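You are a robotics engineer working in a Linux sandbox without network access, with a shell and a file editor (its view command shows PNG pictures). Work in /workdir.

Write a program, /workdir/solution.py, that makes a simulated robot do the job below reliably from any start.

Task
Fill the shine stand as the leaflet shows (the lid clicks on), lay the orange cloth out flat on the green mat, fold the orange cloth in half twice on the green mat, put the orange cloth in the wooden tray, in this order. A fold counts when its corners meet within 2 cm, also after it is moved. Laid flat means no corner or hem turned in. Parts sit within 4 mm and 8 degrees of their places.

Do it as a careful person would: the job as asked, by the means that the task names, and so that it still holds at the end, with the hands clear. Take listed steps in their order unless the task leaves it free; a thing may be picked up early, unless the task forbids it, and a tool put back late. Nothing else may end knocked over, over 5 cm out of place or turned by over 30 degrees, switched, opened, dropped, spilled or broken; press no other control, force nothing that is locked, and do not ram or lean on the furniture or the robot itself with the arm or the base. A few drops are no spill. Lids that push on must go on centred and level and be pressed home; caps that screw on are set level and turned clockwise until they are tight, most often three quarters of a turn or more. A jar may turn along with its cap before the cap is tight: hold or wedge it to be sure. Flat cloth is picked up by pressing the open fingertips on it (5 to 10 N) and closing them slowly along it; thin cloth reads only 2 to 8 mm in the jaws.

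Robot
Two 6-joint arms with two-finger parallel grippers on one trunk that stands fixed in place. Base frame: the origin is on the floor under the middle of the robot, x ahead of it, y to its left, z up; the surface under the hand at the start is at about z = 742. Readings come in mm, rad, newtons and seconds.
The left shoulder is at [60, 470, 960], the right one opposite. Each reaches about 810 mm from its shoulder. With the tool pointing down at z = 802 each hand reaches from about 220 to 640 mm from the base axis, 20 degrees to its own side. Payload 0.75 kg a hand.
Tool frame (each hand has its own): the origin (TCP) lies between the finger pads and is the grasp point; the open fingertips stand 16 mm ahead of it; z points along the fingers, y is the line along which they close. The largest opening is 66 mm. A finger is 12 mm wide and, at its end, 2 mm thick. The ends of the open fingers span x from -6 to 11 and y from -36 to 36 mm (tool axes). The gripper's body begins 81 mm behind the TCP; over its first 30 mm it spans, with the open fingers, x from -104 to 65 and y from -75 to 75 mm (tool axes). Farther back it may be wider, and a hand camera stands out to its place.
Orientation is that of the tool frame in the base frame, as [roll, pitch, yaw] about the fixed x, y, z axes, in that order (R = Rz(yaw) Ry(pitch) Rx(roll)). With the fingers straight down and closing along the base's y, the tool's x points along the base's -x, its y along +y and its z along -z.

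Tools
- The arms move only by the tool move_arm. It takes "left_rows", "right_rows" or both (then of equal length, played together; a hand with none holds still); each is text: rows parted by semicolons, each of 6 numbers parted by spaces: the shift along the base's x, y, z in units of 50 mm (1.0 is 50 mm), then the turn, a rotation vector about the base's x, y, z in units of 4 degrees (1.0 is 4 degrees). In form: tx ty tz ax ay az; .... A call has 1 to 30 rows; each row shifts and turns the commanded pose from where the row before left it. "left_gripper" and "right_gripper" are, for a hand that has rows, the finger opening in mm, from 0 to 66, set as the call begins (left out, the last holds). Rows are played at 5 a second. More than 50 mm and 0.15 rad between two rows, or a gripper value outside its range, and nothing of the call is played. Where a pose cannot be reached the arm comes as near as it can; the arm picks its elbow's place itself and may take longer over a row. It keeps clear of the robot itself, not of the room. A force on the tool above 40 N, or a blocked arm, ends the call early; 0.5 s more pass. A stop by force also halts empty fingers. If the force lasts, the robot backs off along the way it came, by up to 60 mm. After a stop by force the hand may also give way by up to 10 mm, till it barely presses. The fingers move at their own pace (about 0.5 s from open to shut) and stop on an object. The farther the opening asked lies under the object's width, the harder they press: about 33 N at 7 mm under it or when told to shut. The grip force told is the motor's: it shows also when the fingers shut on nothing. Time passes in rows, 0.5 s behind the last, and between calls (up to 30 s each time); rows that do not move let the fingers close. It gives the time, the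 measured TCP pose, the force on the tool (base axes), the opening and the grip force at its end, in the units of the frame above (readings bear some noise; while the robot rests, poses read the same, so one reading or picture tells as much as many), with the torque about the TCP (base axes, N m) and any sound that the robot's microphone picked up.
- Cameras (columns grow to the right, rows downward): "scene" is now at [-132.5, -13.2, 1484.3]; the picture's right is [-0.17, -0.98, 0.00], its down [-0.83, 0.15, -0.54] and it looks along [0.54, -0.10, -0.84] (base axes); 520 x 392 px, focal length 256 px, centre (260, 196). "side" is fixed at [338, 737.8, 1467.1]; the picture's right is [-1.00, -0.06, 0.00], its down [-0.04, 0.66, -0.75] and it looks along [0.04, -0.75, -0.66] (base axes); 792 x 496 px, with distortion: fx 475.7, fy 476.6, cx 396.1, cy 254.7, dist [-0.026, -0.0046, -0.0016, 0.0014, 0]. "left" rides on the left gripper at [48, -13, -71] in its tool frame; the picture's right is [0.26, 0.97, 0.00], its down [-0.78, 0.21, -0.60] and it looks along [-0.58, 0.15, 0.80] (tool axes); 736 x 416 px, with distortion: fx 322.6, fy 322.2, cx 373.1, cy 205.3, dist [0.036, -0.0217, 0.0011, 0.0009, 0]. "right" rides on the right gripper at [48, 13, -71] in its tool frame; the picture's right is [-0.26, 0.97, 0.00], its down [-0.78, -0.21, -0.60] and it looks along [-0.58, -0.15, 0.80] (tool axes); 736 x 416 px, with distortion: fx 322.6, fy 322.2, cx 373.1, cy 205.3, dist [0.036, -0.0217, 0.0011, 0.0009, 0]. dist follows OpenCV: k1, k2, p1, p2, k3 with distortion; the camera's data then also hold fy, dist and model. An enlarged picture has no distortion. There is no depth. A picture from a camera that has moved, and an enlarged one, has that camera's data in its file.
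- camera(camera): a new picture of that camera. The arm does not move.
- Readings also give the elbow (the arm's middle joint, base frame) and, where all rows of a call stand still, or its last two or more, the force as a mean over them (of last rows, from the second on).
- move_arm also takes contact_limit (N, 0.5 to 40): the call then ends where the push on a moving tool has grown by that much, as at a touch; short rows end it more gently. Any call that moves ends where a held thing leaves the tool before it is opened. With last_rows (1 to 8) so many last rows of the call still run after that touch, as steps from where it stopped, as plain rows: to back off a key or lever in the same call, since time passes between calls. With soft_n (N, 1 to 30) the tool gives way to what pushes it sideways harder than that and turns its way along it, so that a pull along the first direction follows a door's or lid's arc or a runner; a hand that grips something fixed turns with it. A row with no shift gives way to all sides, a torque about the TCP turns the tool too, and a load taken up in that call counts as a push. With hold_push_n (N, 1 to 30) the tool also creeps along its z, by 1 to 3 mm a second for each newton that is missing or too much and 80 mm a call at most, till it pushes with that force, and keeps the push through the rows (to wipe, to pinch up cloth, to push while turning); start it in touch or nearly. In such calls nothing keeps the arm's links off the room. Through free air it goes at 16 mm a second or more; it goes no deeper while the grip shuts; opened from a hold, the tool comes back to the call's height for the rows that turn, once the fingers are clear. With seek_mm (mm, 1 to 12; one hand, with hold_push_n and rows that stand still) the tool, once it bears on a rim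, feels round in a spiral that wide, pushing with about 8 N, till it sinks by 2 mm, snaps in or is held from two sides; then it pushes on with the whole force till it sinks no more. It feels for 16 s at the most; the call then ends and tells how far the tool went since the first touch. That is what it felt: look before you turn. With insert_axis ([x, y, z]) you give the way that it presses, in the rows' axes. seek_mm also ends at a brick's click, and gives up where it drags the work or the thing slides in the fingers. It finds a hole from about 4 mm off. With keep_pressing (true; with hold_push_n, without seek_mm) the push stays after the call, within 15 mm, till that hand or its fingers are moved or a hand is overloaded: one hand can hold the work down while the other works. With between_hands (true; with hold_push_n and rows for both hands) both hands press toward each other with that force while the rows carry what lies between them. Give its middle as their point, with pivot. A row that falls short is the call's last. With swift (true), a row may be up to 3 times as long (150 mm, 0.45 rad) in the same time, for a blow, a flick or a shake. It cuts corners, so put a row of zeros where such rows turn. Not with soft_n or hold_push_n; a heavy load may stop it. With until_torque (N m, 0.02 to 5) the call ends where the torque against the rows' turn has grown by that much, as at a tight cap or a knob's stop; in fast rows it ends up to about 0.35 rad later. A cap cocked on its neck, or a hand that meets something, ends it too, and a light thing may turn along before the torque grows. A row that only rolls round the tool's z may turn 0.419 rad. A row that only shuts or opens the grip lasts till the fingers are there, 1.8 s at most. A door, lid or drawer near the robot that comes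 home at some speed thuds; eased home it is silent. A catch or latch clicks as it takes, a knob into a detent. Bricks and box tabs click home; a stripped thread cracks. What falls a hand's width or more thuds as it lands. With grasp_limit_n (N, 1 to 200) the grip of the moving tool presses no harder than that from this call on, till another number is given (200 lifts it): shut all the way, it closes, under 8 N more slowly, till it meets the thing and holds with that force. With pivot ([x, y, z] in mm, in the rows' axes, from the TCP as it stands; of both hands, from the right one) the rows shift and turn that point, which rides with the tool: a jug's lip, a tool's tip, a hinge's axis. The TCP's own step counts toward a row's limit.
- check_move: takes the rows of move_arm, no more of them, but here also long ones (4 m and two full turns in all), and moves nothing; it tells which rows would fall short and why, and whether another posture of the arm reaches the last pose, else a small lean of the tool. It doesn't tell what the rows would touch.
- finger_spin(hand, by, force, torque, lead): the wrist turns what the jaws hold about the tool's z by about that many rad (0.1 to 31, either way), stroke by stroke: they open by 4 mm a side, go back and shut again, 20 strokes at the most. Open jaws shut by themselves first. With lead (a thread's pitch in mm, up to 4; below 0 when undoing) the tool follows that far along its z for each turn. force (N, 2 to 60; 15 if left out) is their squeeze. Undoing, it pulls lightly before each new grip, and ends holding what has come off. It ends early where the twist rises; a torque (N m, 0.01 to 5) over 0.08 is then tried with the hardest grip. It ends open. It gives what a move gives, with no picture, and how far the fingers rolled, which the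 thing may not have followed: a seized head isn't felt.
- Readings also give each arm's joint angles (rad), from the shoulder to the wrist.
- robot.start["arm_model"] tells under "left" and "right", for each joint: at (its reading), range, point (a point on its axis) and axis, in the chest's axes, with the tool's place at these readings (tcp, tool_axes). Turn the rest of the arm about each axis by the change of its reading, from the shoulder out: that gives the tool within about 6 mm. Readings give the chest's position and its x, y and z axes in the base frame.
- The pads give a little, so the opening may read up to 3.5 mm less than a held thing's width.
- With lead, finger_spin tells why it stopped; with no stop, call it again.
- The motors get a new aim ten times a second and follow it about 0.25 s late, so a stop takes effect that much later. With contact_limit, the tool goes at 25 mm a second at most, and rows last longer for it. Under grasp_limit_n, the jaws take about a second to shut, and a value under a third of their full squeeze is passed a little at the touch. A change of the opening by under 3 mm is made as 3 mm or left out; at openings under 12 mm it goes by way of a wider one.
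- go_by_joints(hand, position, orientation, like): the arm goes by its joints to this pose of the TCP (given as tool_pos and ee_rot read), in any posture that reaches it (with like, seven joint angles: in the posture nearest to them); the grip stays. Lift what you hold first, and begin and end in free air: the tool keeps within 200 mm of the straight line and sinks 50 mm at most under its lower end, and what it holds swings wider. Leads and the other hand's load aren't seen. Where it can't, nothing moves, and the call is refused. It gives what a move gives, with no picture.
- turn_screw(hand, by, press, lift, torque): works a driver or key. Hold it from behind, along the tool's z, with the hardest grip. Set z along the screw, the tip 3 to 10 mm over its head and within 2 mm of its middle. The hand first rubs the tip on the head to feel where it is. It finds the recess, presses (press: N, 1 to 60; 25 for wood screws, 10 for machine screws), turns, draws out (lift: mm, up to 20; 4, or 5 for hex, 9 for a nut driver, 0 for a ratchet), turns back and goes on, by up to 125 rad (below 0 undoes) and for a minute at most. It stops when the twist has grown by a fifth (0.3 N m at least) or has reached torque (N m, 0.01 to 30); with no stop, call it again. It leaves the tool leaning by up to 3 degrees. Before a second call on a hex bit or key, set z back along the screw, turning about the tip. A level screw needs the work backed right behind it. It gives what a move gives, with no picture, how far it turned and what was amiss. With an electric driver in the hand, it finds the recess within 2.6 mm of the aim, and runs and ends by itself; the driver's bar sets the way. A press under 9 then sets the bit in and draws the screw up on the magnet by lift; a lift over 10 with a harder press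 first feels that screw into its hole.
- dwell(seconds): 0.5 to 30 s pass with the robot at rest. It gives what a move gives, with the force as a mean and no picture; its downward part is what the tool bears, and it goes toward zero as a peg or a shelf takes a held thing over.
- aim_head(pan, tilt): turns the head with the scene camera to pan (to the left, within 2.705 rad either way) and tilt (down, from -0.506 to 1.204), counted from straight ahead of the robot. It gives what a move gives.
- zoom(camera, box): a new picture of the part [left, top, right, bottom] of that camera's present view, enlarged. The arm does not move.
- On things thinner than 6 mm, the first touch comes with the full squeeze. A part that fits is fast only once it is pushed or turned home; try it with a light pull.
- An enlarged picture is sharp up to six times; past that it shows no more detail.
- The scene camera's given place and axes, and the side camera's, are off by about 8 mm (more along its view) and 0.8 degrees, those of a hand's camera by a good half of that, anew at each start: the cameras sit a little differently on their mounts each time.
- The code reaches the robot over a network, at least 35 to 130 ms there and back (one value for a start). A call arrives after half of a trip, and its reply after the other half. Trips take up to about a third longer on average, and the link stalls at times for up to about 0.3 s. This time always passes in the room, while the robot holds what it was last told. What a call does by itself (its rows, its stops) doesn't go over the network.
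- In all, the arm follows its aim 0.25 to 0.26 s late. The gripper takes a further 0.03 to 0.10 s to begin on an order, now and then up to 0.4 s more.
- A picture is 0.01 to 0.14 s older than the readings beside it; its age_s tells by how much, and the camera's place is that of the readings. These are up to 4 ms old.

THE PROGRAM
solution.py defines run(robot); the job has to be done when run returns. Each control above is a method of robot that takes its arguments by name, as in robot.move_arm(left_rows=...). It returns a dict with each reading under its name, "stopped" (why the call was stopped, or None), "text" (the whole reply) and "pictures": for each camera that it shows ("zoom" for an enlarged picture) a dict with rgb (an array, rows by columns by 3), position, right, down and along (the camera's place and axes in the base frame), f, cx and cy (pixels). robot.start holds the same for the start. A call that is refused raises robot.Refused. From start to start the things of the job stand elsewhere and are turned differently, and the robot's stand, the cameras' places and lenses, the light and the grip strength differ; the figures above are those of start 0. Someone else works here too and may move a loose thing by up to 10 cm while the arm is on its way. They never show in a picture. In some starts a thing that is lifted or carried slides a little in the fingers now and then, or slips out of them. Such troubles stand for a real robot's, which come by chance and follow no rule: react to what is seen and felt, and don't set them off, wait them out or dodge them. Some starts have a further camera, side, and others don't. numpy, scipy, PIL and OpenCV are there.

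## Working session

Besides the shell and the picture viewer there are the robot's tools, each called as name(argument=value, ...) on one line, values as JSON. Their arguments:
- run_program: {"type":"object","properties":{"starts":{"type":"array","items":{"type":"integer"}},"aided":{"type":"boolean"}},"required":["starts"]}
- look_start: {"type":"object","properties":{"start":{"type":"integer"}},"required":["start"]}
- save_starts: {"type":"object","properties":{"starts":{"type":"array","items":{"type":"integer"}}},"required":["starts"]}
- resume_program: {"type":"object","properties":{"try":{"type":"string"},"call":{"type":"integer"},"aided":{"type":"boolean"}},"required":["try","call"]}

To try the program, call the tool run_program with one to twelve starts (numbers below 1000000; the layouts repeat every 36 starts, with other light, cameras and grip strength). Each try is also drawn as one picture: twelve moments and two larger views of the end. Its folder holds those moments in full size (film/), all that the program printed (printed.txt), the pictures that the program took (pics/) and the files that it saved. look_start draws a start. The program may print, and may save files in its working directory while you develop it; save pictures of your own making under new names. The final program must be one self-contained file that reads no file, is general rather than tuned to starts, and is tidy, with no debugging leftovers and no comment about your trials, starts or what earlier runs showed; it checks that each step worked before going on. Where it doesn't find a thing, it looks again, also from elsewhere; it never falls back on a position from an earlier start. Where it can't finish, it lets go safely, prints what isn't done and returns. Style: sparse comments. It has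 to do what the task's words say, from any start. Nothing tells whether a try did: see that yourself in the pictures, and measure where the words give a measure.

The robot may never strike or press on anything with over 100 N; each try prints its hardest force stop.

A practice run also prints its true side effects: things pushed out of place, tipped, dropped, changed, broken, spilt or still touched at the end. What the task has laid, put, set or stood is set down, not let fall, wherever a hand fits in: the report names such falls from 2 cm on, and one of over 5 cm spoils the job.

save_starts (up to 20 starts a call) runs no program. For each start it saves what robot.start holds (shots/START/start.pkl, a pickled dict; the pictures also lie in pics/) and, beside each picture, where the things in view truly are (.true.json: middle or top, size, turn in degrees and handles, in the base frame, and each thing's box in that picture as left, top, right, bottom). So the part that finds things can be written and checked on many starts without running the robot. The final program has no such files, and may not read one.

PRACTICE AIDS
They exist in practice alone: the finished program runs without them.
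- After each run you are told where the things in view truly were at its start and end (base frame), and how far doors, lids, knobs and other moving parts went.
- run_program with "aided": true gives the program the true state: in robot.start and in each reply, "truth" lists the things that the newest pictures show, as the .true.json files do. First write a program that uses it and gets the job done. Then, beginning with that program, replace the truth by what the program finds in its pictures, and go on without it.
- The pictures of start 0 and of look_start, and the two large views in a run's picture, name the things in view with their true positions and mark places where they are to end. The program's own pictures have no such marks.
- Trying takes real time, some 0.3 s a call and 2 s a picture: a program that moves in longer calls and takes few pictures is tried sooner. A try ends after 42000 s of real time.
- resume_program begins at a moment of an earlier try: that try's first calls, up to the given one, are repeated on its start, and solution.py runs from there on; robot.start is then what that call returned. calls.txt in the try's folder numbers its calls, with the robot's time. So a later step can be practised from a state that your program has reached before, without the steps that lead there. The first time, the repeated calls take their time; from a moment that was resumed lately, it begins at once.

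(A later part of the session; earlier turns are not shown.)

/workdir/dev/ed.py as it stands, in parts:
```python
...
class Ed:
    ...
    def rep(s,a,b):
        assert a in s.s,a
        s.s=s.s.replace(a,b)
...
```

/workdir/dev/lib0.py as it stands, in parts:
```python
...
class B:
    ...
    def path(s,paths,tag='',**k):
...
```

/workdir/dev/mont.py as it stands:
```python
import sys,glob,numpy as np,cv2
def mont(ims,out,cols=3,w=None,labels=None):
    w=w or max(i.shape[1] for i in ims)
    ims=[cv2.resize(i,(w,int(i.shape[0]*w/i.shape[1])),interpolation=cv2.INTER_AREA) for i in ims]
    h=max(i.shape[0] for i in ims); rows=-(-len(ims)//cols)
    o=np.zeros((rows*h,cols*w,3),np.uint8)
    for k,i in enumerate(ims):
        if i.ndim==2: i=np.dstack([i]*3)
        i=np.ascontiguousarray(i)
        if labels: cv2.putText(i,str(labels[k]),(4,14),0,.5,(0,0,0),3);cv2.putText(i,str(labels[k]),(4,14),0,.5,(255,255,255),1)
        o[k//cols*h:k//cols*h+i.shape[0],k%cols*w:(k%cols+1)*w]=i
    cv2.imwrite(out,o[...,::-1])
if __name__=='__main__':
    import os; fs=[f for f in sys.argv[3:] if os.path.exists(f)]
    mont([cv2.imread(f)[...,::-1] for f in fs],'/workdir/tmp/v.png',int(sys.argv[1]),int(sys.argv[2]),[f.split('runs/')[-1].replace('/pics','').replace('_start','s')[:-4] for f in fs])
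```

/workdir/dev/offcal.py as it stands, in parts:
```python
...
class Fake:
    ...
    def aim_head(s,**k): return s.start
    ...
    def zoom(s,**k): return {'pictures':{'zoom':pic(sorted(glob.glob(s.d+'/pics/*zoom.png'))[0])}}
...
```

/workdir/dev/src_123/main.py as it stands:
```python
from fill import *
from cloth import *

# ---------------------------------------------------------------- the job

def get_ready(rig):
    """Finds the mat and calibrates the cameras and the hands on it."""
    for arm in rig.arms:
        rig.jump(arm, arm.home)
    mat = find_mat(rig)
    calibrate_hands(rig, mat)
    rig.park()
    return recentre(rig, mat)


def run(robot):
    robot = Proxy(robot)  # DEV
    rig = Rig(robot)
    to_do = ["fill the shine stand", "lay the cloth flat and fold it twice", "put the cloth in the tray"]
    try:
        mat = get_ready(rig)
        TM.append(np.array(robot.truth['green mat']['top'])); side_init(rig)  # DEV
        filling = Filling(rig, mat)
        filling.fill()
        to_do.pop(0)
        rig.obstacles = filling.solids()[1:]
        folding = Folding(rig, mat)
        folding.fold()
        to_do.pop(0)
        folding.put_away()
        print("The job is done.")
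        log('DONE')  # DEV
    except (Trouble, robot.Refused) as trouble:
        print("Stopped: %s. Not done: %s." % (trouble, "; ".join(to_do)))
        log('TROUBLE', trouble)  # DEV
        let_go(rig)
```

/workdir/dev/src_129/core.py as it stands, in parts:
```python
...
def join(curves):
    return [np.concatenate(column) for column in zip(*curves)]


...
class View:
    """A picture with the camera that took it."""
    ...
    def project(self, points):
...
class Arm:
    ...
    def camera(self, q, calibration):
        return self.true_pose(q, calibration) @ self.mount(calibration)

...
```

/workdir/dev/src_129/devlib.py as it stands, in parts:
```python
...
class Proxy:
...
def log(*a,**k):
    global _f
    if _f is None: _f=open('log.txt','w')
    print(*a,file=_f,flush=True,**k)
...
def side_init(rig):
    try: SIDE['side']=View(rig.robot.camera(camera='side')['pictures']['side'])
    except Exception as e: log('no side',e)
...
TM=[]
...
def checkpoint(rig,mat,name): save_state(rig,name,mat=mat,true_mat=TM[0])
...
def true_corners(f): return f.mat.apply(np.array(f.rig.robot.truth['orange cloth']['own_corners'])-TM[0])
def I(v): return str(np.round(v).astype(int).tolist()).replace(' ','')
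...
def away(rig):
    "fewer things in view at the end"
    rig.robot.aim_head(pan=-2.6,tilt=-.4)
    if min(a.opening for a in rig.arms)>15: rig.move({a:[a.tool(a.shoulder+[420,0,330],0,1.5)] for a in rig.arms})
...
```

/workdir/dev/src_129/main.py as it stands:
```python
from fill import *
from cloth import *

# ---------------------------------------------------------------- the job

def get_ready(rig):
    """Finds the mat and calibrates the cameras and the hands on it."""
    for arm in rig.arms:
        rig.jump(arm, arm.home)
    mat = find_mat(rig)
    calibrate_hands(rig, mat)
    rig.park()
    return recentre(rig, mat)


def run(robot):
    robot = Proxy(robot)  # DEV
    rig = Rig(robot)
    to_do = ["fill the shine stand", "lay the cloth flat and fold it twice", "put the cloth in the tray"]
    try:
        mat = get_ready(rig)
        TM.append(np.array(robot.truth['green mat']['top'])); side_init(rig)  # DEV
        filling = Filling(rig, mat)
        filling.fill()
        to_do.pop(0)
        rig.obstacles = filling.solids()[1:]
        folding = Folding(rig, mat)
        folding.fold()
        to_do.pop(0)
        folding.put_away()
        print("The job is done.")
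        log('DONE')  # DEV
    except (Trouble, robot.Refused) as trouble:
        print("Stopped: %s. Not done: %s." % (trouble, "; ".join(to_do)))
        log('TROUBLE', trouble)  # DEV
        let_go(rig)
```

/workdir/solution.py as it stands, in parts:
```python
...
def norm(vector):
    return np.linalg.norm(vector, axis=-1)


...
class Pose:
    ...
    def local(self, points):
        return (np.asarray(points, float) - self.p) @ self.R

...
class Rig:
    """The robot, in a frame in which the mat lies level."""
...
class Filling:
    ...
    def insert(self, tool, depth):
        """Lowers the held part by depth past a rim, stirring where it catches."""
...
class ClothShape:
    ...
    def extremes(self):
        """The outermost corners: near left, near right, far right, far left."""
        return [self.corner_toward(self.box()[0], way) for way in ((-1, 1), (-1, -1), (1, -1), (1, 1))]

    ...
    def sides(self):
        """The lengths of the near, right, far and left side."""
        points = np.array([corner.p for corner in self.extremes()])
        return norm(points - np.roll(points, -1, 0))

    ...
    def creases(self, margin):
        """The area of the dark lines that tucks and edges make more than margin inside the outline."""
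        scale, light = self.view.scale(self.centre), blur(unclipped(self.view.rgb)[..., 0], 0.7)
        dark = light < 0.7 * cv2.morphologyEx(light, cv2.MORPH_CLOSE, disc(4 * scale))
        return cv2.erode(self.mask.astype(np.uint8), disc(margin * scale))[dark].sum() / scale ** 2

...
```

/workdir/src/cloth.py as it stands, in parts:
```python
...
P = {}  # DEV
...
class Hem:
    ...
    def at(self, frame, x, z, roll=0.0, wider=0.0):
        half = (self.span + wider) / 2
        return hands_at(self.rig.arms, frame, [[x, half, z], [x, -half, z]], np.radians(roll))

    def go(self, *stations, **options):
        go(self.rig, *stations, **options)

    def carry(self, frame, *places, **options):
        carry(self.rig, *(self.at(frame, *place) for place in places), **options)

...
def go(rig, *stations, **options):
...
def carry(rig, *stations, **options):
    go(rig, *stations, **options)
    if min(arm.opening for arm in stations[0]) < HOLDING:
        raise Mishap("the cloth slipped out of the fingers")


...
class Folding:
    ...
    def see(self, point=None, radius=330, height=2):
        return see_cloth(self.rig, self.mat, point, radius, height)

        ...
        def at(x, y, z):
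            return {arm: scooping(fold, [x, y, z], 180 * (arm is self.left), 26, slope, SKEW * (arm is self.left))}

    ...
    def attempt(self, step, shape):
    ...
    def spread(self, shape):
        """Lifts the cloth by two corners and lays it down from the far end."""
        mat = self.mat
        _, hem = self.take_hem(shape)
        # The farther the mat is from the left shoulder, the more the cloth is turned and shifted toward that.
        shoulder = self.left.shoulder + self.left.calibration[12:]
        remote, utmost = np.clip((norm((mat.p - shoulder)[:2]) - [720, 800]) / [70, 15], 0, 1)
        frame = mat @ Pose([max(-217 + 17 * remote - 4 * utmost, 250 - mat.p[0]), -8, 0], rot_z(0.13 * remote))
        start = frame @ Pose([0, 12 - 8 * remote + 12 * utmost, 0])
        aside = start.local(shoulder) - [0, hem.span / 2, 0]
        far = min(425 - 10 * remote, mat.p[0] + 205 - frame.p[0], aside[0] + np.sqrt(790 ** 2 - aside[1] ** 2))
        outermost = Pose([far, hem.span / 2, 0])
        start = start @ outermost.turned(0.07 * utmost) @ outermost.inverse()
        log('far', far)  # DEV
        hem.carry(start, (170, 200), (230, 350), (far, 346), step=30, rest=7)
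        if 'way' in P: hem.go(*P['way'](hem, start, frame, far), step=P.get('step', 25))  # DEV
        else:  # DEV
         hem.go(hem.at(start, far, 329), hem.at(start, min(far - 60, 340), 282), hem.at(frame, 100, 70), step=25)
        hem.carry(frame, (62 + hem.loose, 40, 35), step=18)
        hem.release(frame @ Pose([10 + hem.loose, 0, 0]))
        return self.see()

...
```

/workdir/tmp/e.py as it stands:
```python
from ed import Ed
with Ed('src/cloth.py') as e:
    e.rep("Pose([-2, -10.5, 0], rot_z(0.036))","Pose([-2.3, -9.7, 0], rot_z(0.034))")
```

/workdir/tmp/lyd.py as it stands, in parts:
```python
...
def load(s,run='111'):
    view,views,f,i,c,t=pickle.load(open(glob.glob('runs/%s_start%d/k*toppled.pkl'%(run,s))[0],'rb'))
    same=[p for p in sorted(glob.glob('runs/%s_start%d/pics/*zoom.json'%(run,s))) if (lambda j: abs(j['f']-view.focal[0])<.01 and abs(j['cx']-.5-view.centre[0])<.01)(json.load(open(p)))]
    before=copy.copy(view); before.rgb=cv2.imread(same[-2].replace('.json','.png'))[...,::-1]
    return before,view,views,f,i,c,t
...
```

```bash
cd /workdir && cp dev/solution_129.py solution.py; grep -E "SPREAD|TROUBLE|SAY" runs/134_*/log.txt | cut -c10-
```

```text
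start941/log.txt:SPREAD 329 [[140,198,6],[180,-93,1],[-162,-153,1],[-207,138,1]] [294,347,294,352] 1.0 seen [297,346,291,356] [2,3,2,2] 0
start941/log.txt:SPREAD 346 [[142,198,4],[177,-95,1],[-169,-149,1],[-205,144,1]] [295,350,295,351] 1.0 seen [299,350,293,355] [2,3,2,2] 0
start941/log.txt:SPREAD 346s [[145,201,5],[179,-94,1],[-167,-147,1],[-203,146,1]] [297,350,295,352] 1.0 seen [299,349,295,354] [2,4,2,2] 0
start941/log.txt:SPREAD 338 [[146,199,4],[180,-97,1],[-167,-147,1],[-202,145,1]] [298,351,294,352] 1.0 seen [299,351,297,354] [1,4,2,2] 0
start948/log.txt:SPREAD 329 [[138,196,2],[176,-95,1],[-168,-152,1],[-210,138,1]] [293,349,293,353] 0.99 seen [296,348,292,351] [2,4,1,2] 0
start948/log.txt:SPREAD 346 [[128,212,2],[175,-80,1],[-168,-147,1],[-213,143,1]] [296,349,293,348] 1.0 seen [297,349,293,347] [2,4,1,2] 0
start948/log.txt:SPREAD 346s [[131,212,2],[176,-81,1],[-167,-146,1],[-210,145,1]] [296,349,294,348] 1.0 seen [298,349,295,347] [2,5,1,2] 0
start948/log.txt:SPREAD 338 [[133,210,2],[176,-83,1],[-167,-146,1],[-211,144,1]] [296,349,293,350] 1.0 seen [297,348,295,350] [2,5,1,2] 0
start952/log.txt:SPREAD 329 [[146,194,1],[180,-96,1],[-167,-151,1],[-200,143,3]] [292,351,296,350] 0.99 seen [296,349,291,348] [2,3,2,2] 0
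start952/log.txt:SPREAD 346 [[129,213,1],[178,-76,1],[-167,-147,1],[-212,145,1]] [293,352,295,348] 1.0 seen [300,350,292,345] [5,3,1,2] 0
start952/log.txt:SPREAD 346s [[126,214,1],[177,-76,1],[-167,-147,1],[-213,143,1]] [294,351,294,346] 1.0 seen [297,351,293,344] [5,5,1,1] 0
start952/log.txt:SPREAD 338 [[128,212,1],[179,-79,1],[-167,-148,1],[-207,144,1]] [295,353,295,342] 1.0 seen [297,352,294,340] [4,4,2,2] 0
```

```bash
cd /workdir && cat > dev/stub_drop2.py <<'EOF'
import numpy as np, cv2
DROP=17
def run(robot):
    def rows(d,n): return ['%.4f %.4f %.4f 0 0 0'%tuple(np.array(d)/n/50)]*n
    r=(rows([0,0,-DROP],1) if DROP else [])+rows([-60,-6,-47],4)+rows([-130,-14,-115],7)
    robot.move_arm(left_rows=';'.join(r),right_rows=';'.join(r))
    z=robot.camera(camera='scene'); print([t['own_corners'] for t in z['truth'] if t['name']=='orange cloth'])
    z=robot.zoom(camera='side',box=[130,130,430,330]); cv2.imwrite('v.png',z['pictures']['zoom']['rgb'][...,::-1])
    robot.aim_head(pan=-2.6,tilt=-.4)
EOF
cp dev/stub_drop2.py solution.py; python3 - <<'EOF'
import json,sys
sys.path.insert(0,'/workdir/src')
from core import *
j=json.load(open('/workdir/runs/130_start952/pics/000_side.json')); print(j.keys())
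j['rgb']=cv2.imread('/workdir/runs/130_start952/pics/000_side.png')
v=View(j); print(v.size,v.project(np.array([[720,-100,742.],[720,60,742],[720,-250,742]])))
EOF
```

```text
dict_keys(['position', 'right', 'down', 'along', 'f', 'cx', 'cy', 'fy', 'dist', 'model', 'age_s'])
[792 496] [[338.66389222 217.16925744]
 [305.54536183 260.33642212]
 [366.29433643 181.23013037]]
```

```bash
cd /workdir && sed -i 's/box=\[130,130,430,330\]/box=[230,140,450,280]/' dev/stub_drop2.py && cp dev/stub_drop2.py solution.py
```

```text
(no output)
```

resume_program(try="130_start952", call=179, aided=true)

```text
start 952: the program ran to its end; ended at 268 s after 4 calls; force stops 0; side effects: sh cloth is still touched; picture: runs/135_start952/film.png
truly, at the start (base frame, mm): small wax tin middle [370.0, 123.0, 754.0], turned -35.0 degrees; white lotion bottle middle [333.0, 210.0, 775.0], turned 98.0 degrees; red shine brush middle [458.0, 164.0, 755.0], turned -83.0 degrees; dauber middle [455.0, 280.0, 797.0], turned -90.0 degrees; blue tin lid middle [340.0, 331.0, 745.0], turned -174.0 degrees; orange cloth middle [585.0, -178.0, 753.0], its own corners [[694.0, -101.0, 744.0], [722.0, -257.0, 743.0], [508.0, -303.0, 743.0], [433.0, -51.0, 743.0]], 52% lying open; green mat top [545.0, -150.0, 742.0], turned -90.0 degrees; wooden tray top [515.0, -500.0, 745.0], turned -90.0 degrees; steel shank middle [405.0, 400.0, 762.0], turned 0.0 degrees; cork filler middle [510.0, 400.0, 762.0], turned 0.0 degrees; wooden tray middle [515.0, -500.0, 753.0], turned -90.0 degrees; pale heel lift middle [405.0, 491.0, 763.0], turned -90.0 degrees
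truly, at the end (base frame, mm): small wax tin middle [545.0, 226.0, 762.0], turned -40.0 degrees; white lotion bottle middle [546.0, 130.0, 783.0], turned 113.0 degrees; red shine brush middle [605.0, 200.0, 763.0], turned -90.0 degrees; dauber middle [606.0, 108.0, 801.0], turned -95.0 degrees; blue tin lid middle [545.0, 226.0, 774.0], turned 140.0 degrees; orange cloth middle [702.0, -112.0, 879.0], its own corners [[706.0, 43.0, 744.0], [739.0, -241.0, 743.0], [696.0, -256.0, 1023.0], [682.0, 32.0, 1025.0]], 22% lying open; green mat top [545.0, -150.0, 742.0], turned -90.0 degrees; wooden tray top [515.0, -500.0, 745.0], turned -90.0 degrees; leaflet middle [879.0, 50.0, 873.0], turned -90.0 degrees; wooden tray middle [515.0, -500.0, 753.0], turned -90.0 degrees
[[[706.0, 43.0, 744.0], [739.0, -241.0, 743.0], [697.0, -256.0, 1022.0], [682.0, 32.0, 1025.0]]]
```

```bash
cd /workdir && sed -i 's/^DROP=17/DROP=0/' dev/stub_drop2.py && cp dev/stub_drop2.py solution.py
```

```text
(no output)
```

resume_program(try="130_start952", call=179, aided=true)

```text
start 952: the program ran to its end; ended at 268 s after 4 calls; force stops 0; side effects: sh cloth is still touched; picture: runs/136_start952/film.png
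truly, at the start (base frame, mm): small wax tin middle [370.0, 123.0, 754.0], turned -35.0 degrees; white lotion bottle middle [333.0, 210.0, 775.0], turned 98.0 degrees; red shine brush middle [458.0, 164.0, 755.0], turned -83.0 degrees; dauber middle [455.0, 280.0, 797.0], turned -90.0 degrees; blue tin lid middle [340.0, 331.0, 745.0], turned -174.0 degrees; orange cloth middle [585.0, -178.0, 753.0], its own corners [[694.0, -101.0, 744.0], [722.0, -257.0, 743.0], [508.0, -303.0, 743.0], [433.0, -51.0, 743.0]], 52% lying open; green mat top [545.0, -150.0, 742.0], turned -90.0 degrees; wooden tray top [515.0, -500.0, 745.0], turned -90.0 degrees; steel shank middle [405.0, 400.0, 762.0], turned 0.0 degrees; cork filler middle [510.0, 400.0, 762.0], turned 0.0 degrees; wooden tray middle [515.0, -500.0, 753.0], turned -90.0 degrees; pale heel lift middle [405.0, 491.0, 763.0], turned -90.0 degrees
truly, at the end (base frame, mm): small wax tin middle [545.0, 226.0, 762.0], turned -40.0 degrees; white lotion bottle middle [546.0, 130.0, 783.0], turned 113.0 degrees; red shine brush middle [605.0, 200.0, 763.0], turned -90.0 degrees; dauber middle [606.0, 108.0, 801.0], turned -95.0 degrees; blue tin lid middle [545.0, 226.0, 774.0], turned 140.0 degrees; orange cloth middle [691.0, -114.0, 891.0], its own corners [[712.0, 45.0, 743.0], [742.0, -247.0, 743.0], [698.0, -256.0, 1039.0], [675.0, 30.0, 1039.0]], 18% lying open; green mat top [545.0, -150.0, 742.0], turned -90.0 degrees; wooden tray top [515.0, -500.0, 745.0], turned -90.0 degrees; leaflet middle [879.0, 50.0, 873.0], turned -90.0 degrees; wooden tray middle [515.0, -500.0, 753.0], turned -90.0 degrees
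[[[711.0, 45.0, 744.0], [740.0, -244.0, 743.0], [698.0, -256.0, 1039.0], [676.0, 30.0, 1039.0]]]
```

```bash
cd /workdir && cp dev/solution_129.py solution.py; python3 dev/mont.py 2 800 runs/135_start952/v.png runs/136_start952/v.png
```

```text
(no output)
```

View /workdir/tmp/v.png

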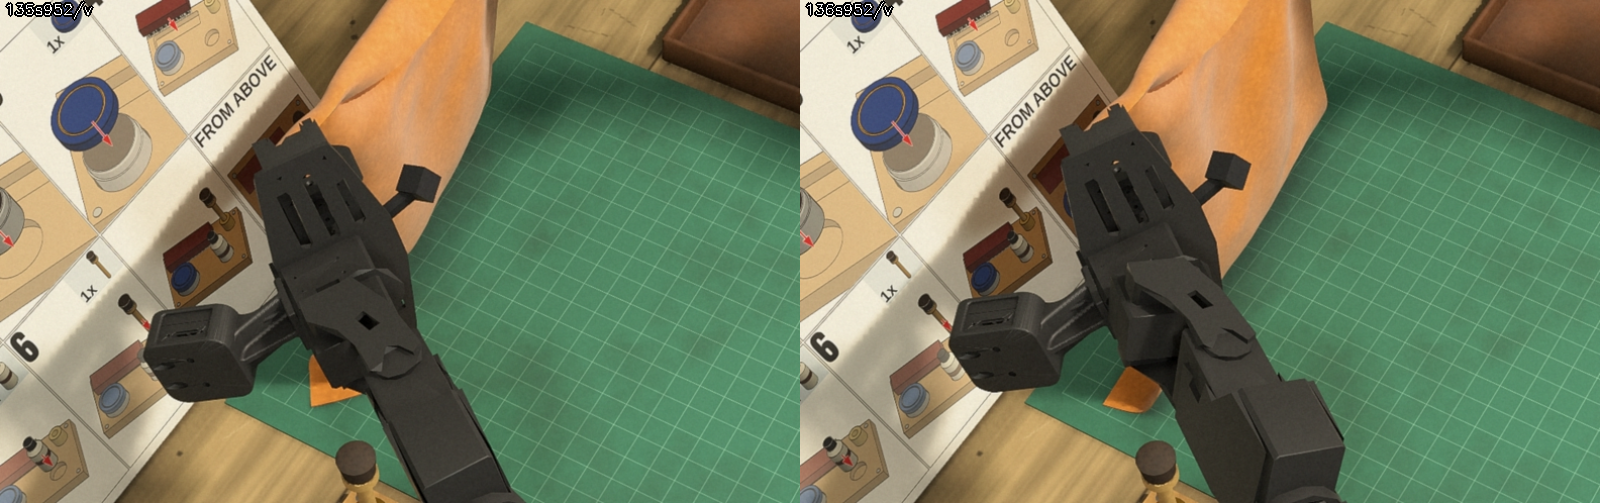

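```bash
cd /workdir && python3 - <<'EOF'
import cv2,glob,numpy as np
o=[]
for r in('135','136'):
    f=sorted(glob.glob('runs/%s_start952/pics/*scene.png'%r))[-1]; print(f); im=cv2.imread(f); print(im.shape)
    o.append(cv2.resize(im[60:200,200:380],None,fx=5,fy=5,interpolation=cv2.INTER_CUBIC))
cv2.imwrite('tmp/v.png',np.hstack(o))
EOF
```

```text
runs/135_start952/pics/213_scene.png
(392, 520, 3)
runs/136_start952/pics/213_scene.png
(392, 520, 3)
```

View /workdir/tmp/v.png

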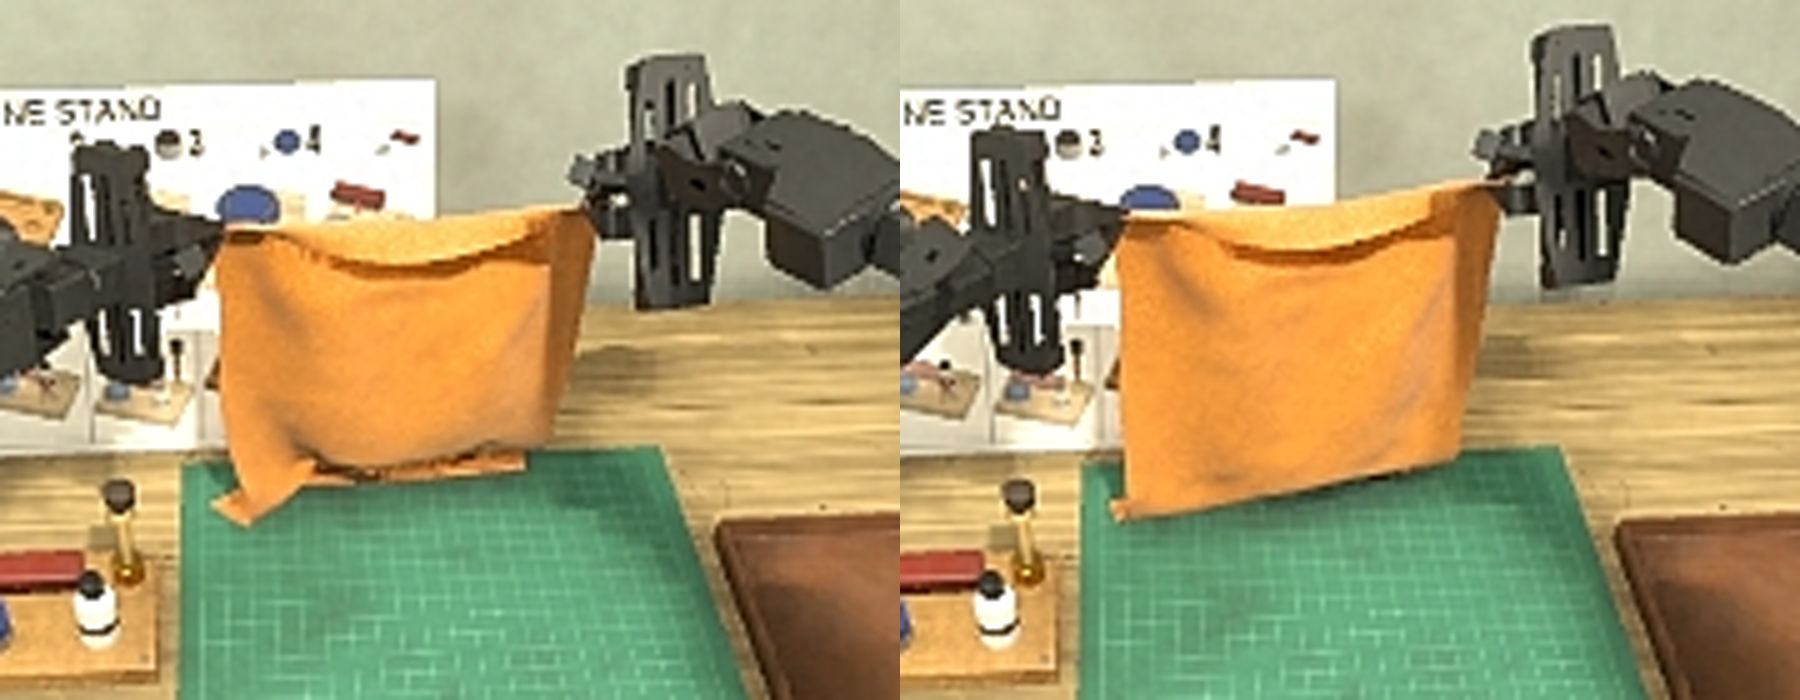

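```bash
cd /workdir && PYTHONPATH=dev python3 - <<'EOF'
from ed import Ed
with Ed('src/cloth.py') as e:
    e.rep('''        hem.carry(start, (170, 200), (230, 350), (far, 346), step=30, rest=7)
        if 'way' in P: hem.go(*P['way'](hem, start, frame, far), step=P.get('step', 25))  # DEV
        else:  # DEV
         hem.go(hem.at(start, far, 329), hem.at(start, min(far - 60, 340), 282), hem.at(frame, 100, 70), step=25)
''','''        hem.carry(start, (170, 200), (230, 352), (far, 348), step=30, rest=7)
        # The hands are on their way back when the hanging hem lands, so that it trails and cannot tuck under.
        hem.go(hem.at(start, min(far - 60, 340), 288), hem.at(frame, 100, 70), step=25)
''')
EOF
cat > dev/stub_spread.py <<'EOF'
import sys; sys.path.insert(0,'/workdir/src')
from main import *
def run(robot):
    robot=Proxy(robot); rig=Rig(robot)
    try:
        mat=get_ready(rig); TM.append(np.array(robot.truth['green mat']['top'])); side_init(rig)
        f=Folding(rig,mat); s=f.see(); checkpoint(rig,mat,'ready')
        for k in range(2):
            s=f.attempt(f.spread,s); c=true_corners(f); cv2.imwrite('v_s%d.png'%k,s.view.rgb[...,::-1])
            log('SPREAD',I(mat.local(c)),I(norm(c-np.roll(c,-1,0))),rig.robot.truth['orange cloth']['lies_open'],'seen',I(s.sides()),I([q.kink for q in s.extremes()]),int(s.creases(4)))
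            try: s=f.attempt(f.flatten,s); log('FLAT ok',I(s.sides()))
            except Mishap as e: log('FLAT no',e); s=f.see()
    except Trouble as e: log('TROUBLE',e)
    away(rig); rig.robot.aim_head(pan=-2.6,tilt=-.4)
EOF
cp dev/stub_spread.py solution.py
```

```text
(no output)
```

run_program(starts=[952,941,948,949,944,925,588,464], aided=true)

```text
start 952: the program ran to its end; ended at 145 s after 90 calls; force stops 0; side effects: none; picture: runs/137_start952/film.png
truly, at the start (base frame, mm): small wax tin middle [370.0, 123.0, 754.0], turned -35.0 degrees; white lotion bottle middle [333.0, 210.0, 775.0], turned 98.0 degrees; red shine brush middle [458.0, 164.0, 755.0], turned -83.0 degrees; dauber middle [455.0, 280.0, 797.0], turned -90.0 degrees; blue tin lid middle [340.0, 331.0, 745.0], turned -174.0 degrees; orange cloth middle [585.0, -178.0, 753.0], its own corners [[694.0, -101.0, 744.0], [722.0, -257.0, 743.0], [508.0, -303.0, 743.0], [433.0, -51.0, 743.0]], 52% lying open; green mat top [545.0, -150.0, 742.0], turned -90.0 degrees; wooden tray top [515.0, -500.0, 745.0], turned -90.0 degrees; steel shank middle [405.0, 400.0, 762.0], turned 0.0 degrees; cork filler middle [510.0, 400.0, 762.0], turned 0.0 degrees; wooden tray middle [515.0, -500.0, 753.0], turned -90.0 degrees; pale heel lift middle [405.0, 491.0, 763.0], turned -90.0 degrees
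truly, at the end (base frame, mm): small wax tin middle [370.0, 123.0, 754.0], turned -35.0 degrees; white lotion bottle middle [333.0, 210.0, 775.0], turned 98.0 degrees; red shine brush middle [458.0, 164.0, 755.0], turned -83.0 degrees; dauber middle [455.0, 280.0, 797.0], turned -90.0 degrees; blue tin lid middle [340.0, 331.0, 745.0], turned -174.0 degrees; orange cloth middle [527.0, -131.0, 743.0], its own corners [[688.0, 46.0, 743.0], [722.0, -244.0, 743.0], [370.0, -299.0, 743.0], [338.0, -6.0, 743.0]], 100% lying open; green mat top [545.0, -150.0, 742.0], turned -90.0 degrees; wooden tray top [515.0, -500.0, 745.0], turned -90.0 degrees

start 941: the program ran to its end; ended at 145 s after 93 calls; force stops 0; side effects: none; picture: runs/137_start941/film.png
truly, at the start (base frame, mm): small wax tin middle [346.0, 110.0, 754.0], turned 154.0 degrees; white lotion bottle middle [350.0, 238.0, 775.0], turned -147.0 degrees; red shine brush middle [446.0, 107.0, 756.0], turned 115.0 degrees; dauber middle [455.0, 280.0, 797.0], turned -90.0 degrees; blue tin lid middle [590.0, 302.0, 745.0], turned -35.0 degrees; orange cloth middle [527.0, -128.0, 753.0], its own corners [[588.0, -10.0, 744.0], [685.0, -136.0, 743.0], [512.0, -275.0, 743.0], [336.0, -83.0, 743.0]], 51% lying open; green mat top [545.0, -150.0, 742.0], turned -90.0 degrees; wooden tray top [515.0, -500.0, 745.0], turned -90.0 degrees; steel shank middle [405.0, 400.0, 762.0], turned 0.0 degrees; cork filler middle [510.0, 400.0, 762.0], turned 0.0 degrees; pale heel lift middle [405.0, 491.0, 763.0], turned -90.0 degrees; dark heel lift middle [510.0, 491.0, 763.0], turned -90.0 degrees; wooden tray middle [515.0, -500.0, 753.0], turned -90.0 degrees
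truly, at the end (base frame, mm): small wax tin middle [346.0, 110.0, 754.0], turned 154.0 degrees; white lotion bottle middle [350.0, 238.0, 775.0], turned -147.0 degrees; red shine brush middle [446.0, 107.0, 756.0], turned 115.0 degrees; dauber middle [455.0, 280.0, 797.0], turned -90.0 degrees; blue tin lid middle [590.0, 302.0, 745.0], turned -35.0 degrees; orange cloth middle [529.0, -129.0, 743.0], its own corners [[689.0, 50.0, 744.0], [723.0, -241.0, 743.0], [375.0, -300.0, 743.0], [339.0, -3.0, 743.0]], 100% lying open; green mat top [545.0, -150.0, 742.0], turned -90.0 degrees; wooden tray top [515.0, -500.0, 745.0], turned -90.0 degrees

start 948: the program ran to its end; ended at 154 s after 92 calls; force stops 0; side effects: none; picture: runs/137_start948/film.png
truly, at the start (base frame, mm): small wax tin middle [349.0, 92.0, 754.0], turned -71.0 degrees; white lotion bottle middle [372.0, 274.0, 775.0], turned 178.0 degrees; red shine brush middle [445.0, 120.0, 755.0], turned -109.0 degrees; dauber middle [455.0, 230.0, 797.0], turned -90.0 degrees; blue tin lid middle [451.0, 293.0, 745.0], turned 69.0 degrees; orange cloth middle [505.0, -187.0, 753.0], its own corners [[593.0, -87.0, 744.0], [657.0, -232.0, 743.0], [455.0, -328.0, 743.0], [330.0, -96.0, 743.0]], 52% lying open; green mat top [545.0, -200.0, 742.0], turned -90.0 degrees; wooden tray top [515.0, -550.0, 745.0], turned -90.0 degrees; steel shank middle [405.0, 350.0, 762.0], turned 0.0 degrees
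truly, at the end (base frame, mm): small wax tin middle [349.0, 92.0, 754.0], turned -71.0 degrees; white lotion bottle middle [372.0, 274.0, 775.0], turned 178.0 degrees; red shine brush middle [445.0, 120.0, 755.0], turned -109.0 degrees; dauber middle [455.0, 230.0, 797.0], turned -90.0 degrees; blue tin lid middle [451.0, 293.0, 745.0], turned 69.0 degrees; orange cloth middle [518.0, -175.0, 743.0], its own corners [[666.0, 13.0, 744.0], [719.0, -275.0, 743.0], [371.0, -351.0, 743.0], [321.0, -62.0, 742.0]], 100% lying open; green mat top [545.0, -200.0, 742.0], turned -90.0 degrees; wooden tray top [515.0, -550.0, 745.0], turned -90.0 degrees

start 949: the program ran to its end; ended at 143 s after 91 calls; force stops 0; side effects: none; picture: runs/137_start949/film.png
truly, at the start (base frame, mm): small wax tin middle [331.0, 129.0, 754.0], turned -23.0 degrees; white lotion bottle middle [351.0, 288.0, 775.0], turned -96.0 degrees; red shine brush middle [439.0, 118.0, 755.0], turned 20.0 degrees; dauber middle [455.0, 280.0, 797.0], turned -90.0 degrees; blue tin lid middle [340.0, 217.0, 745.0], turned -145.0 degrees; orange cloth middle [578.0, -201.0, 753.0], its own corners [[678.0, -114.0, 744.0], [723.0, -265.0, 743.0], [512.0, -332.0, 743.0], [418.0, -89.0, 743.0]], 52% lying open; green mat top [545.0, -150.0, 742.0], turned -90.0 degrees; wooden tray top [515.0, -500.0, 745.0], turned -90.0 degrees; steel shank middle [405.0, 400.0, 762.0], turned 0.0 degrees; cork filler middle [510.0, 400.0, 762.0], turned 0.0 degrees; pale heel lift middle [405.0, 491.0, 763.0], turned -90.0 degrees; wooden tray middle [515.0, -500.0, 753.0], turned -90.0 degrees
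truly, at the end (base frame, mm): small wax tin middle [331.0, 129.0, 754.0], turned -23.0 degrees; white lotion bottle middle [351.0, 288.0, 775.0], turned -96.0 degrees; red shine brush middle [439.0, 118.0, 755.0], turned 20.0 degrees; dauber middle [455.0, 280.0, 797.0], turned -90.0 degrees; blue tin lid middle [340.0, 217.0, 745.0], turned -145.0 degrees; orange cloth middle [529.0, -130.0, 743.0], its own corners [[690.0, 48.0, 744.0], [725.0, -242.0, 743.0], [372.0, -298.0, 743.0], [340.0, -3.0, 743.0]], 100% lying open; green mat top [545.0, -150.0, 742.0], turned -90.0 degrees; wooden tray top [515.0, -500.0, 745.0], turned -90.0 degrees

start 944: the program ran to its end; ended at 156 s after 96 calls; force stops 0; side effects: none; picture: runs/137_start944/film.png
truly, at the start (base frame, mm): small wax tin middle [295.0, 96.0, 754.0], turned 152.0 degrees; white lotion bottle middle [288.0, 283.0, 775.0], turned -95.0 degrees; red shine brush middle [386.0, 135.0, 755.0], turned 112.0 degrees; dauber middle [405.0, 230.0, 797.0], turned -90.0 degrees; blue tin lid middle [295.0, 210.0, 745.0], turned -87.0 degrees; orange cloth middle [543.0, -167.0, 753.0], its own corners [[643.0, -81.0, 744.0], [688.0, -232.0, 743.0], [471.0, -297.0, 743.0], [381.0, -54.0, 743.0]], 52% lying open; green mat top [495.0, -200.0, 742.0], turned -90.0 degrees; wooden tray top [465.0, -550.0, 745.0], turned -90.0 degrees; steel shank middle [355.0, 350.0, 762.0], turned 0.0 degrees; cork filler middle [460.0, 350.0, 762.0], turned 0.0 degrees; pale heel lift middle [355.0, 441.0, 763.0], turned -90.0 degrees; dark heel lift middle [460.0, 441.0, 763.0], turned -90.0 degrees
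truly, at the end (base frame, mm): small wax tin middle [295.0, 96.0, 754.0], turned 152.0 degrees; white lotion bottle middle [288.0, 283.0, 775.0], turned -95.0 degrees; red shine brush middle [386.0, 135.0, 755.0], turned 112.0 degrees; dauber middle [405.0, 230.0, 797.0], turned -90.0 degrees; blue tin lid middle [295.0, 210.0, 745.0], turned -87.0 degrees; orange cloth middle [477.0, -181.0, 743.0], its own corners [[639.0, -4.0, 744.0], [672.0, -292.0, 743.0], [323.0, -352.0, 743.0], [285.0, -54.0, 743.0]], 100% lying open; green mat top [495.0, -200.0, 742.0], turned -90.0 degrees; wooden tray top [465.0, -550.0, 745.0], turned -90.0 degrees

start 925: the program ran to its end; ended at 167 s after 105 calls; force stops 0; side effects: none; picture: runs/137_start925/film.png
truly, at the start (base frame, mm): small wax tin middle [346.0, 109.0, 754.0], turned 102.0 degrees; white lotion bottle middle [346.0, 324.0, 775.0], turned -108.0 degrees; red shine brush middle [435.0, 107.0, 756.0], turned -115.0 degrees; dauber middle [455.0, 280.0, 797.0], turned -90.0 degrees; blue tin lid middle [374.0, 229.0, 745.0], turned 83.0 degrees; orange cloth middle [559.0, -182.0, 752.0], its own corners [[654.0, -90.0, 743.0], [704.0, -241.0, 743.0], [505.0, -317.0, 743.0], [396.0, -73.0, 743.0]], 53% lying open; green mat top [545.0, -150.0, 742.0], turned -90.0 degrees; wooden tray top [515.0, -500.0, 745.0], turned -90.0 degrees; steel shank middle [405.0, 400.0, 762.0], turned 0.0 degrees; cork filler middle [510.0, 400.0, 762.0], turned 0.0 degrees
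truly, at the end (base frame, mm): small wax tin middle [346.0, 109.0, 754.0], turned 102.0 degrees; white lotion bottle middle [346.0, 324.0, 775.0], turned -108.0 degrees; red shine brush middle [435.0, 107.0, 756.0], turned -115.0 degrees; dauber middle [455.0, 280.0, 797.0], turned -90.0 degrees; orange cloth middle [527.0, -131.0, 743.0], its own corners [[689.0, 46.0, 744.0], [722.0, -245.0, 743.0], [371.0, -299.0, 743.0], [336.0, -2.0, 743.0]], 100% lying open; green mat top [545.0, -150.0, 742.0], turned -90.0 degrees; wooden tray top [515.0, -500.0, 745.0], turned -90.0 degrees

start 588: the program ran to its end; ended at 151 s after 93 calls; force stops 0; side effects: none; picture: runs/137_start588/film.png
truly, at the start (base frame, mm): small wax tin middle [349.0, 92.0, 754.0], turned -71.0 degrees; white lotion bottle middle [372.0, 274.0, 775.0], turned 178.0 degrees; red shine brush middle [445.0, 120.0, 755.0], turned -109.0 degrees; dauber middle [455.0, 230.0, 797.0], turned -90.0 degrees; blue tin lid middle [451.0, 293.0, 745.0], turned 69.0 degrees; orange cloth middle [505.0, -187.0, 753.0], its own corners [[593.0, -87.0, 744.0], [657.0, -232.0, 743.0], [455.0, -328.0, 743.0], [330.0, -96.0, 743.0]], 52% lying open; green mat top [545.0, -200.0, 742.0], turned -90.0 degrees; wooden tray top [515.0, -550.0, 745.0], turned -90.0 degrees; steel shank middle [405.0, 350.0, 762.0], turned 0.0 degrees; cork filler middle [510.0, 350.0, 762.0], turned 0.0 degrees; pale heel lift middle [405.0, 441.0, 763.0], turned -90.0 degrees; dark heel lift middle [510.0, 441.0, 763.0], turned -90.0 degrees; steel toe plate middle [616.0, 438.0, 761.0], turned -90.0 degrees; wooden tray middle [515.0, -550.0, 753.0], turned -90.0 degrees; dark heel lift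 middle [405.0, 536.0, 763.0], turned -90.0 degrees; pale heel lift middle [510.0, 536.0, 763.0], turned -90.0 degrees
truly, at the end (base frame, mm): small wax tin middle [349.0, 92.0, 754.0], turned -71.0 degrees; white lotion bottle middle [372.0, 274.0, 775.0], turned 178.0 degrees; red shine brush middle [445.0, 120.0, 755.0], turned -109.0 degrees; dauber middle [455.0, 230.0, 797.0], turned -90.0 degrees; blue tin lid middle [451.0, 293.0, 745.0], turned 69.0 degrees; orange cloth middle [514.0, -175.0, 743.0], its own corners [[662.0, 12.0, 744.0], [715.0, -276.0, 743.0], [366.0, -349.0, 743.0], [317.0, -60.0, 743.0]], 100% lying open; green mat top [545.0, -200.0, 742.0], turned -90.0 degrees; wooden tray top [515.0, -550.0, 745.0], turned -90.0 degrees

start 464: the program ran to its end; ended at 146 s after 92 calls; force stops 0; side effects: none; picture: runs/137_start464/film.png
truly, at the start (base frame, mm): small wax tin middle [475.0, 125.0, 754.0], turned 47.0 degrees; white lotion bottle middle [363.0, 171.0, 775.0], turned 76.0 degrees; red shine brush middle [460.0, 213.0, 755.0], turned 163.0 degrees; dauber middle [505.0, 280.0, 797.0], turned -90.0 degrees; blue tin lid middle [611.0, 325.0, 745.0], turned -119.0 degrees; orange cloth middle [557.0, -133.0, 753.0], its own corners [[646.0, -33.0, 744.0], [709.0, -178.0, 743.0], [503.0, -273.0, 743.0], [382.0, -41.0, 743.0]], 52% lying open; green mat top [595.0, -150.0, 742.0], turned -90.0 degrees; wooden tray top [565.0, -500.0, 745.0], turned -90.0 degrees; dark heel lift middle [455.0, 586.0, 763.0], turned -90.0 degrees; pale heel lift middle [455.0, 491.0, 763.0], turned -90.0 degrees; pale heel lift middle [560.0, 586.0, 763.0], turned -90.0 degrees; dark heel lift middle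 [560.0, 491.0, 763.0], turned -90.0 degrees; steel shank middle [455.0, 400.0, 762.0], turned 0.0 degrees; ribbed top piece middle [665.0, 586.0, 763.0], turned -90.0 degrees; leather midsole middle [590.0, 975.0, 762.0], turned 0.0 degrees; cork filler middle [560.0, 400.0, 762.0], turned 0.0 degrees
truly, at the end (base frame, mm): small wax tin middle [475.0, 125.0, 754.0], turned 47.0 degrees; white lotion bottle middle [363.0, 171.0, 775.0], turned 76.0 degrees; red shine brush middle [460.0, 213.0, 755.0], turned 163.0 degrees; dauber middle [505.0, 280.0, 797.0], turned -90.0 degrees; blue tin lid middle [611.0, 325.0, 745.0], turned -119.0 degrees; orange cloth middle [569.0, -125.0, 743.0], its own corners [[722.0, 57.0, 744.0], [767.0, -230.0, 743.0], [417.0, -299.0, 743.0], [376.0, -5.0, 743.0]], 100% lying open; green mat top [595.0, -150.0, 742.0], turned -90.0 degrees; wooden tray top [565.0, -500.0, 745.0], turned -90.0 degrees
```

```bash
cd /workdir && cp dev/solution_129.py solution.py; grep -E "SPREAD|TROUBLE|SAY|FLAT|sing" runs/137_*/log.txt | cut -c15- | sed 's/.log.txt//'
```

```text
464:SPREAD [[121,210,2],[176,-76,1],[-166,-153,1],[-212,137,3]] [291,351,294,341] 0.99 seen [295,350,290,339] [2,4,2,1] 0
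464:FLAT ok [299,351,290,351]
464:SPREAD [[128,210,2],[173,-78,1],[-167,-149,1],[-212,143,1]] [291,347,295,347] 0.99 seen [298,347,290,346] [2,4,2,1] 0
464:FLAT ok [300,355,290,352]
588:TEXT sing 40 left q4 0.25 span 598 [('spread', 232), ('attempt', 170)]
588:SPREAD [[120,209,2],[173,-75,1],[-167,-150,1],[-215,139,5]] [289,348,293,342] 0.98 seen [293,348,288,340] [3,5,1,1] 0
588:FLAT ok [301,355,289,353]
588:TEXT sing 70 left q4 0.25 span 598 [('spread', 232), ('attempt', 170)]
588:SPREAD [[117,214,2],[173,-72,1],[-172,-149,1],[-223,138,1]] [291,353,291,348] 0.99 seen [293,353,292,349] [3,5,2,1] 0
588:FLAT ok [296,356,292,351]
588:TEXT sing 91 right q4 0.20 span 412 [('away', 135), ('run', 14)]
925:TEXT sing 40 left q4 0.29 span 599 [('spread', 232), ('attempt', 170)]
925:SPREAD [[120,213,2],[175,-72,1],[-171,-150,1],[-192,145,6]] [290,355,296,319] 0.97 seen [295,354,290,317] [2,3,1,1] 0
925:FLAT ok [301,355,291,349]
925:TEXT sing 81 left q4 0.29 span 599 [('spread', 232), ('attempt', 170)]
925:SPREAD [[144,196,2],[178,-95,1],[-170,-149,1],[-203,146,1]] [293,352,297,351] 1.0 seen [300,352,291,351] [2,4,2,1] 0
925:FLAT ok [301,353,291,355]
941:TEXT sing 39 left q4 0.27 span 600 [('spread', 232), ('attempt', 170)]
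941:SPREAD [[141,199,2],[179,-88,1],[-163,-150,1],[-207,141,1]] [290,348,294,353] 0.99 seen [297,346,289,353] [2,4,2,1] 0
941:FLAT ok [299,354,289,351]
941:TEXT sing 70 left q4 0.27 span 600 [('spread', 232), ('attempt', 170)]
941:SPREAD [[144,200,2],[178,-91,1],[-167,-149,1],[-203,144,1]] [293,350,295,351] 0.99 seen [298,349,291,352] [2,3,2,2] 0
941:FLAT ok [300,353,292,353]
944:SPREAD [[143,197,2],[180,-90,1],[-161,-153,1],[-205,139,1]] [289,347,295,353] 0.99 seen [298,347,290,353] [2,4,2,1] 0
944:FLAT ok [302,348,289,357]
944:SPREAD [[144,197,2],[178,-93,1],[-168,-150,1],[-204,143,1]] [292,351,295,352] 0.99 seen [298,350,291,351] [2,4,1,1] 0
944:FLAT ok [303,354,289,357]
948:SPREAD [[131,203,2],[176,-83,1],[-163,-153,2],[-211,137,3]] [290,346,294,348] 0.99 seen [297,346,288,348] [2,5,2,2] 0
948:FLAT ok [303,348,289,355]
948:SPREAD [[122,213,2],[175,-74,1],[-168,-151,1],[-217,138,2]] [292,352,293,347] 0.99 seen [295,351,291,345] [2,4,2,1] 0
948:FLAT ok [297,356,291,353]
949:TEXT sing 40 left q4 0.30 span 599 [('spread', 232), ('attempt', 170)]
949:SPREAD [[129,208,2],[178,-77,1],[-165,-149,1],[-206,142,5]] [289,350,294,341] 0.99 seen [295,350,288,340] [3,4,1,1] 0
949:FLAT ok [298,355,289,349]
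949:TEXT sing 69 left q4 0.30 span 599 [('spread', 232), ('attempt', 170)]
949:SPREAD [[145,198,2],[180,-92,1],[-166,-147,1],[-197,147,1]] [292,350,296,346] 1.0 seen [297,350,291,347] [2,5,1,2] 0
949:FLAT ok [299,356,291,352]
952:TEXT sing 37 left q4 0.30 span 599 [('spread', 232), ('attempt', 170)]
952:SPREAD [[146,195,1],[179,-93,1],[-166,-150,1],[-200,143,3]] [290,350,295,350] 0.99 seen [296,349,288,348] [2,4,2,3] 0
952:FLAT ok [300,352,287,355]
952:TEXT sing 67 left q4 0.30 span 599 [('spread', 232), ('attempt', 170)]
952:SPREAD [[145,199,1],[180,-92,1],[-166,-148,1],[-200,145,1]] [293,351,295,349] 1.0 seen [298,350,291,349] [2,3,1,2] 0
952:FLAT ok [298,355,291,353]
```

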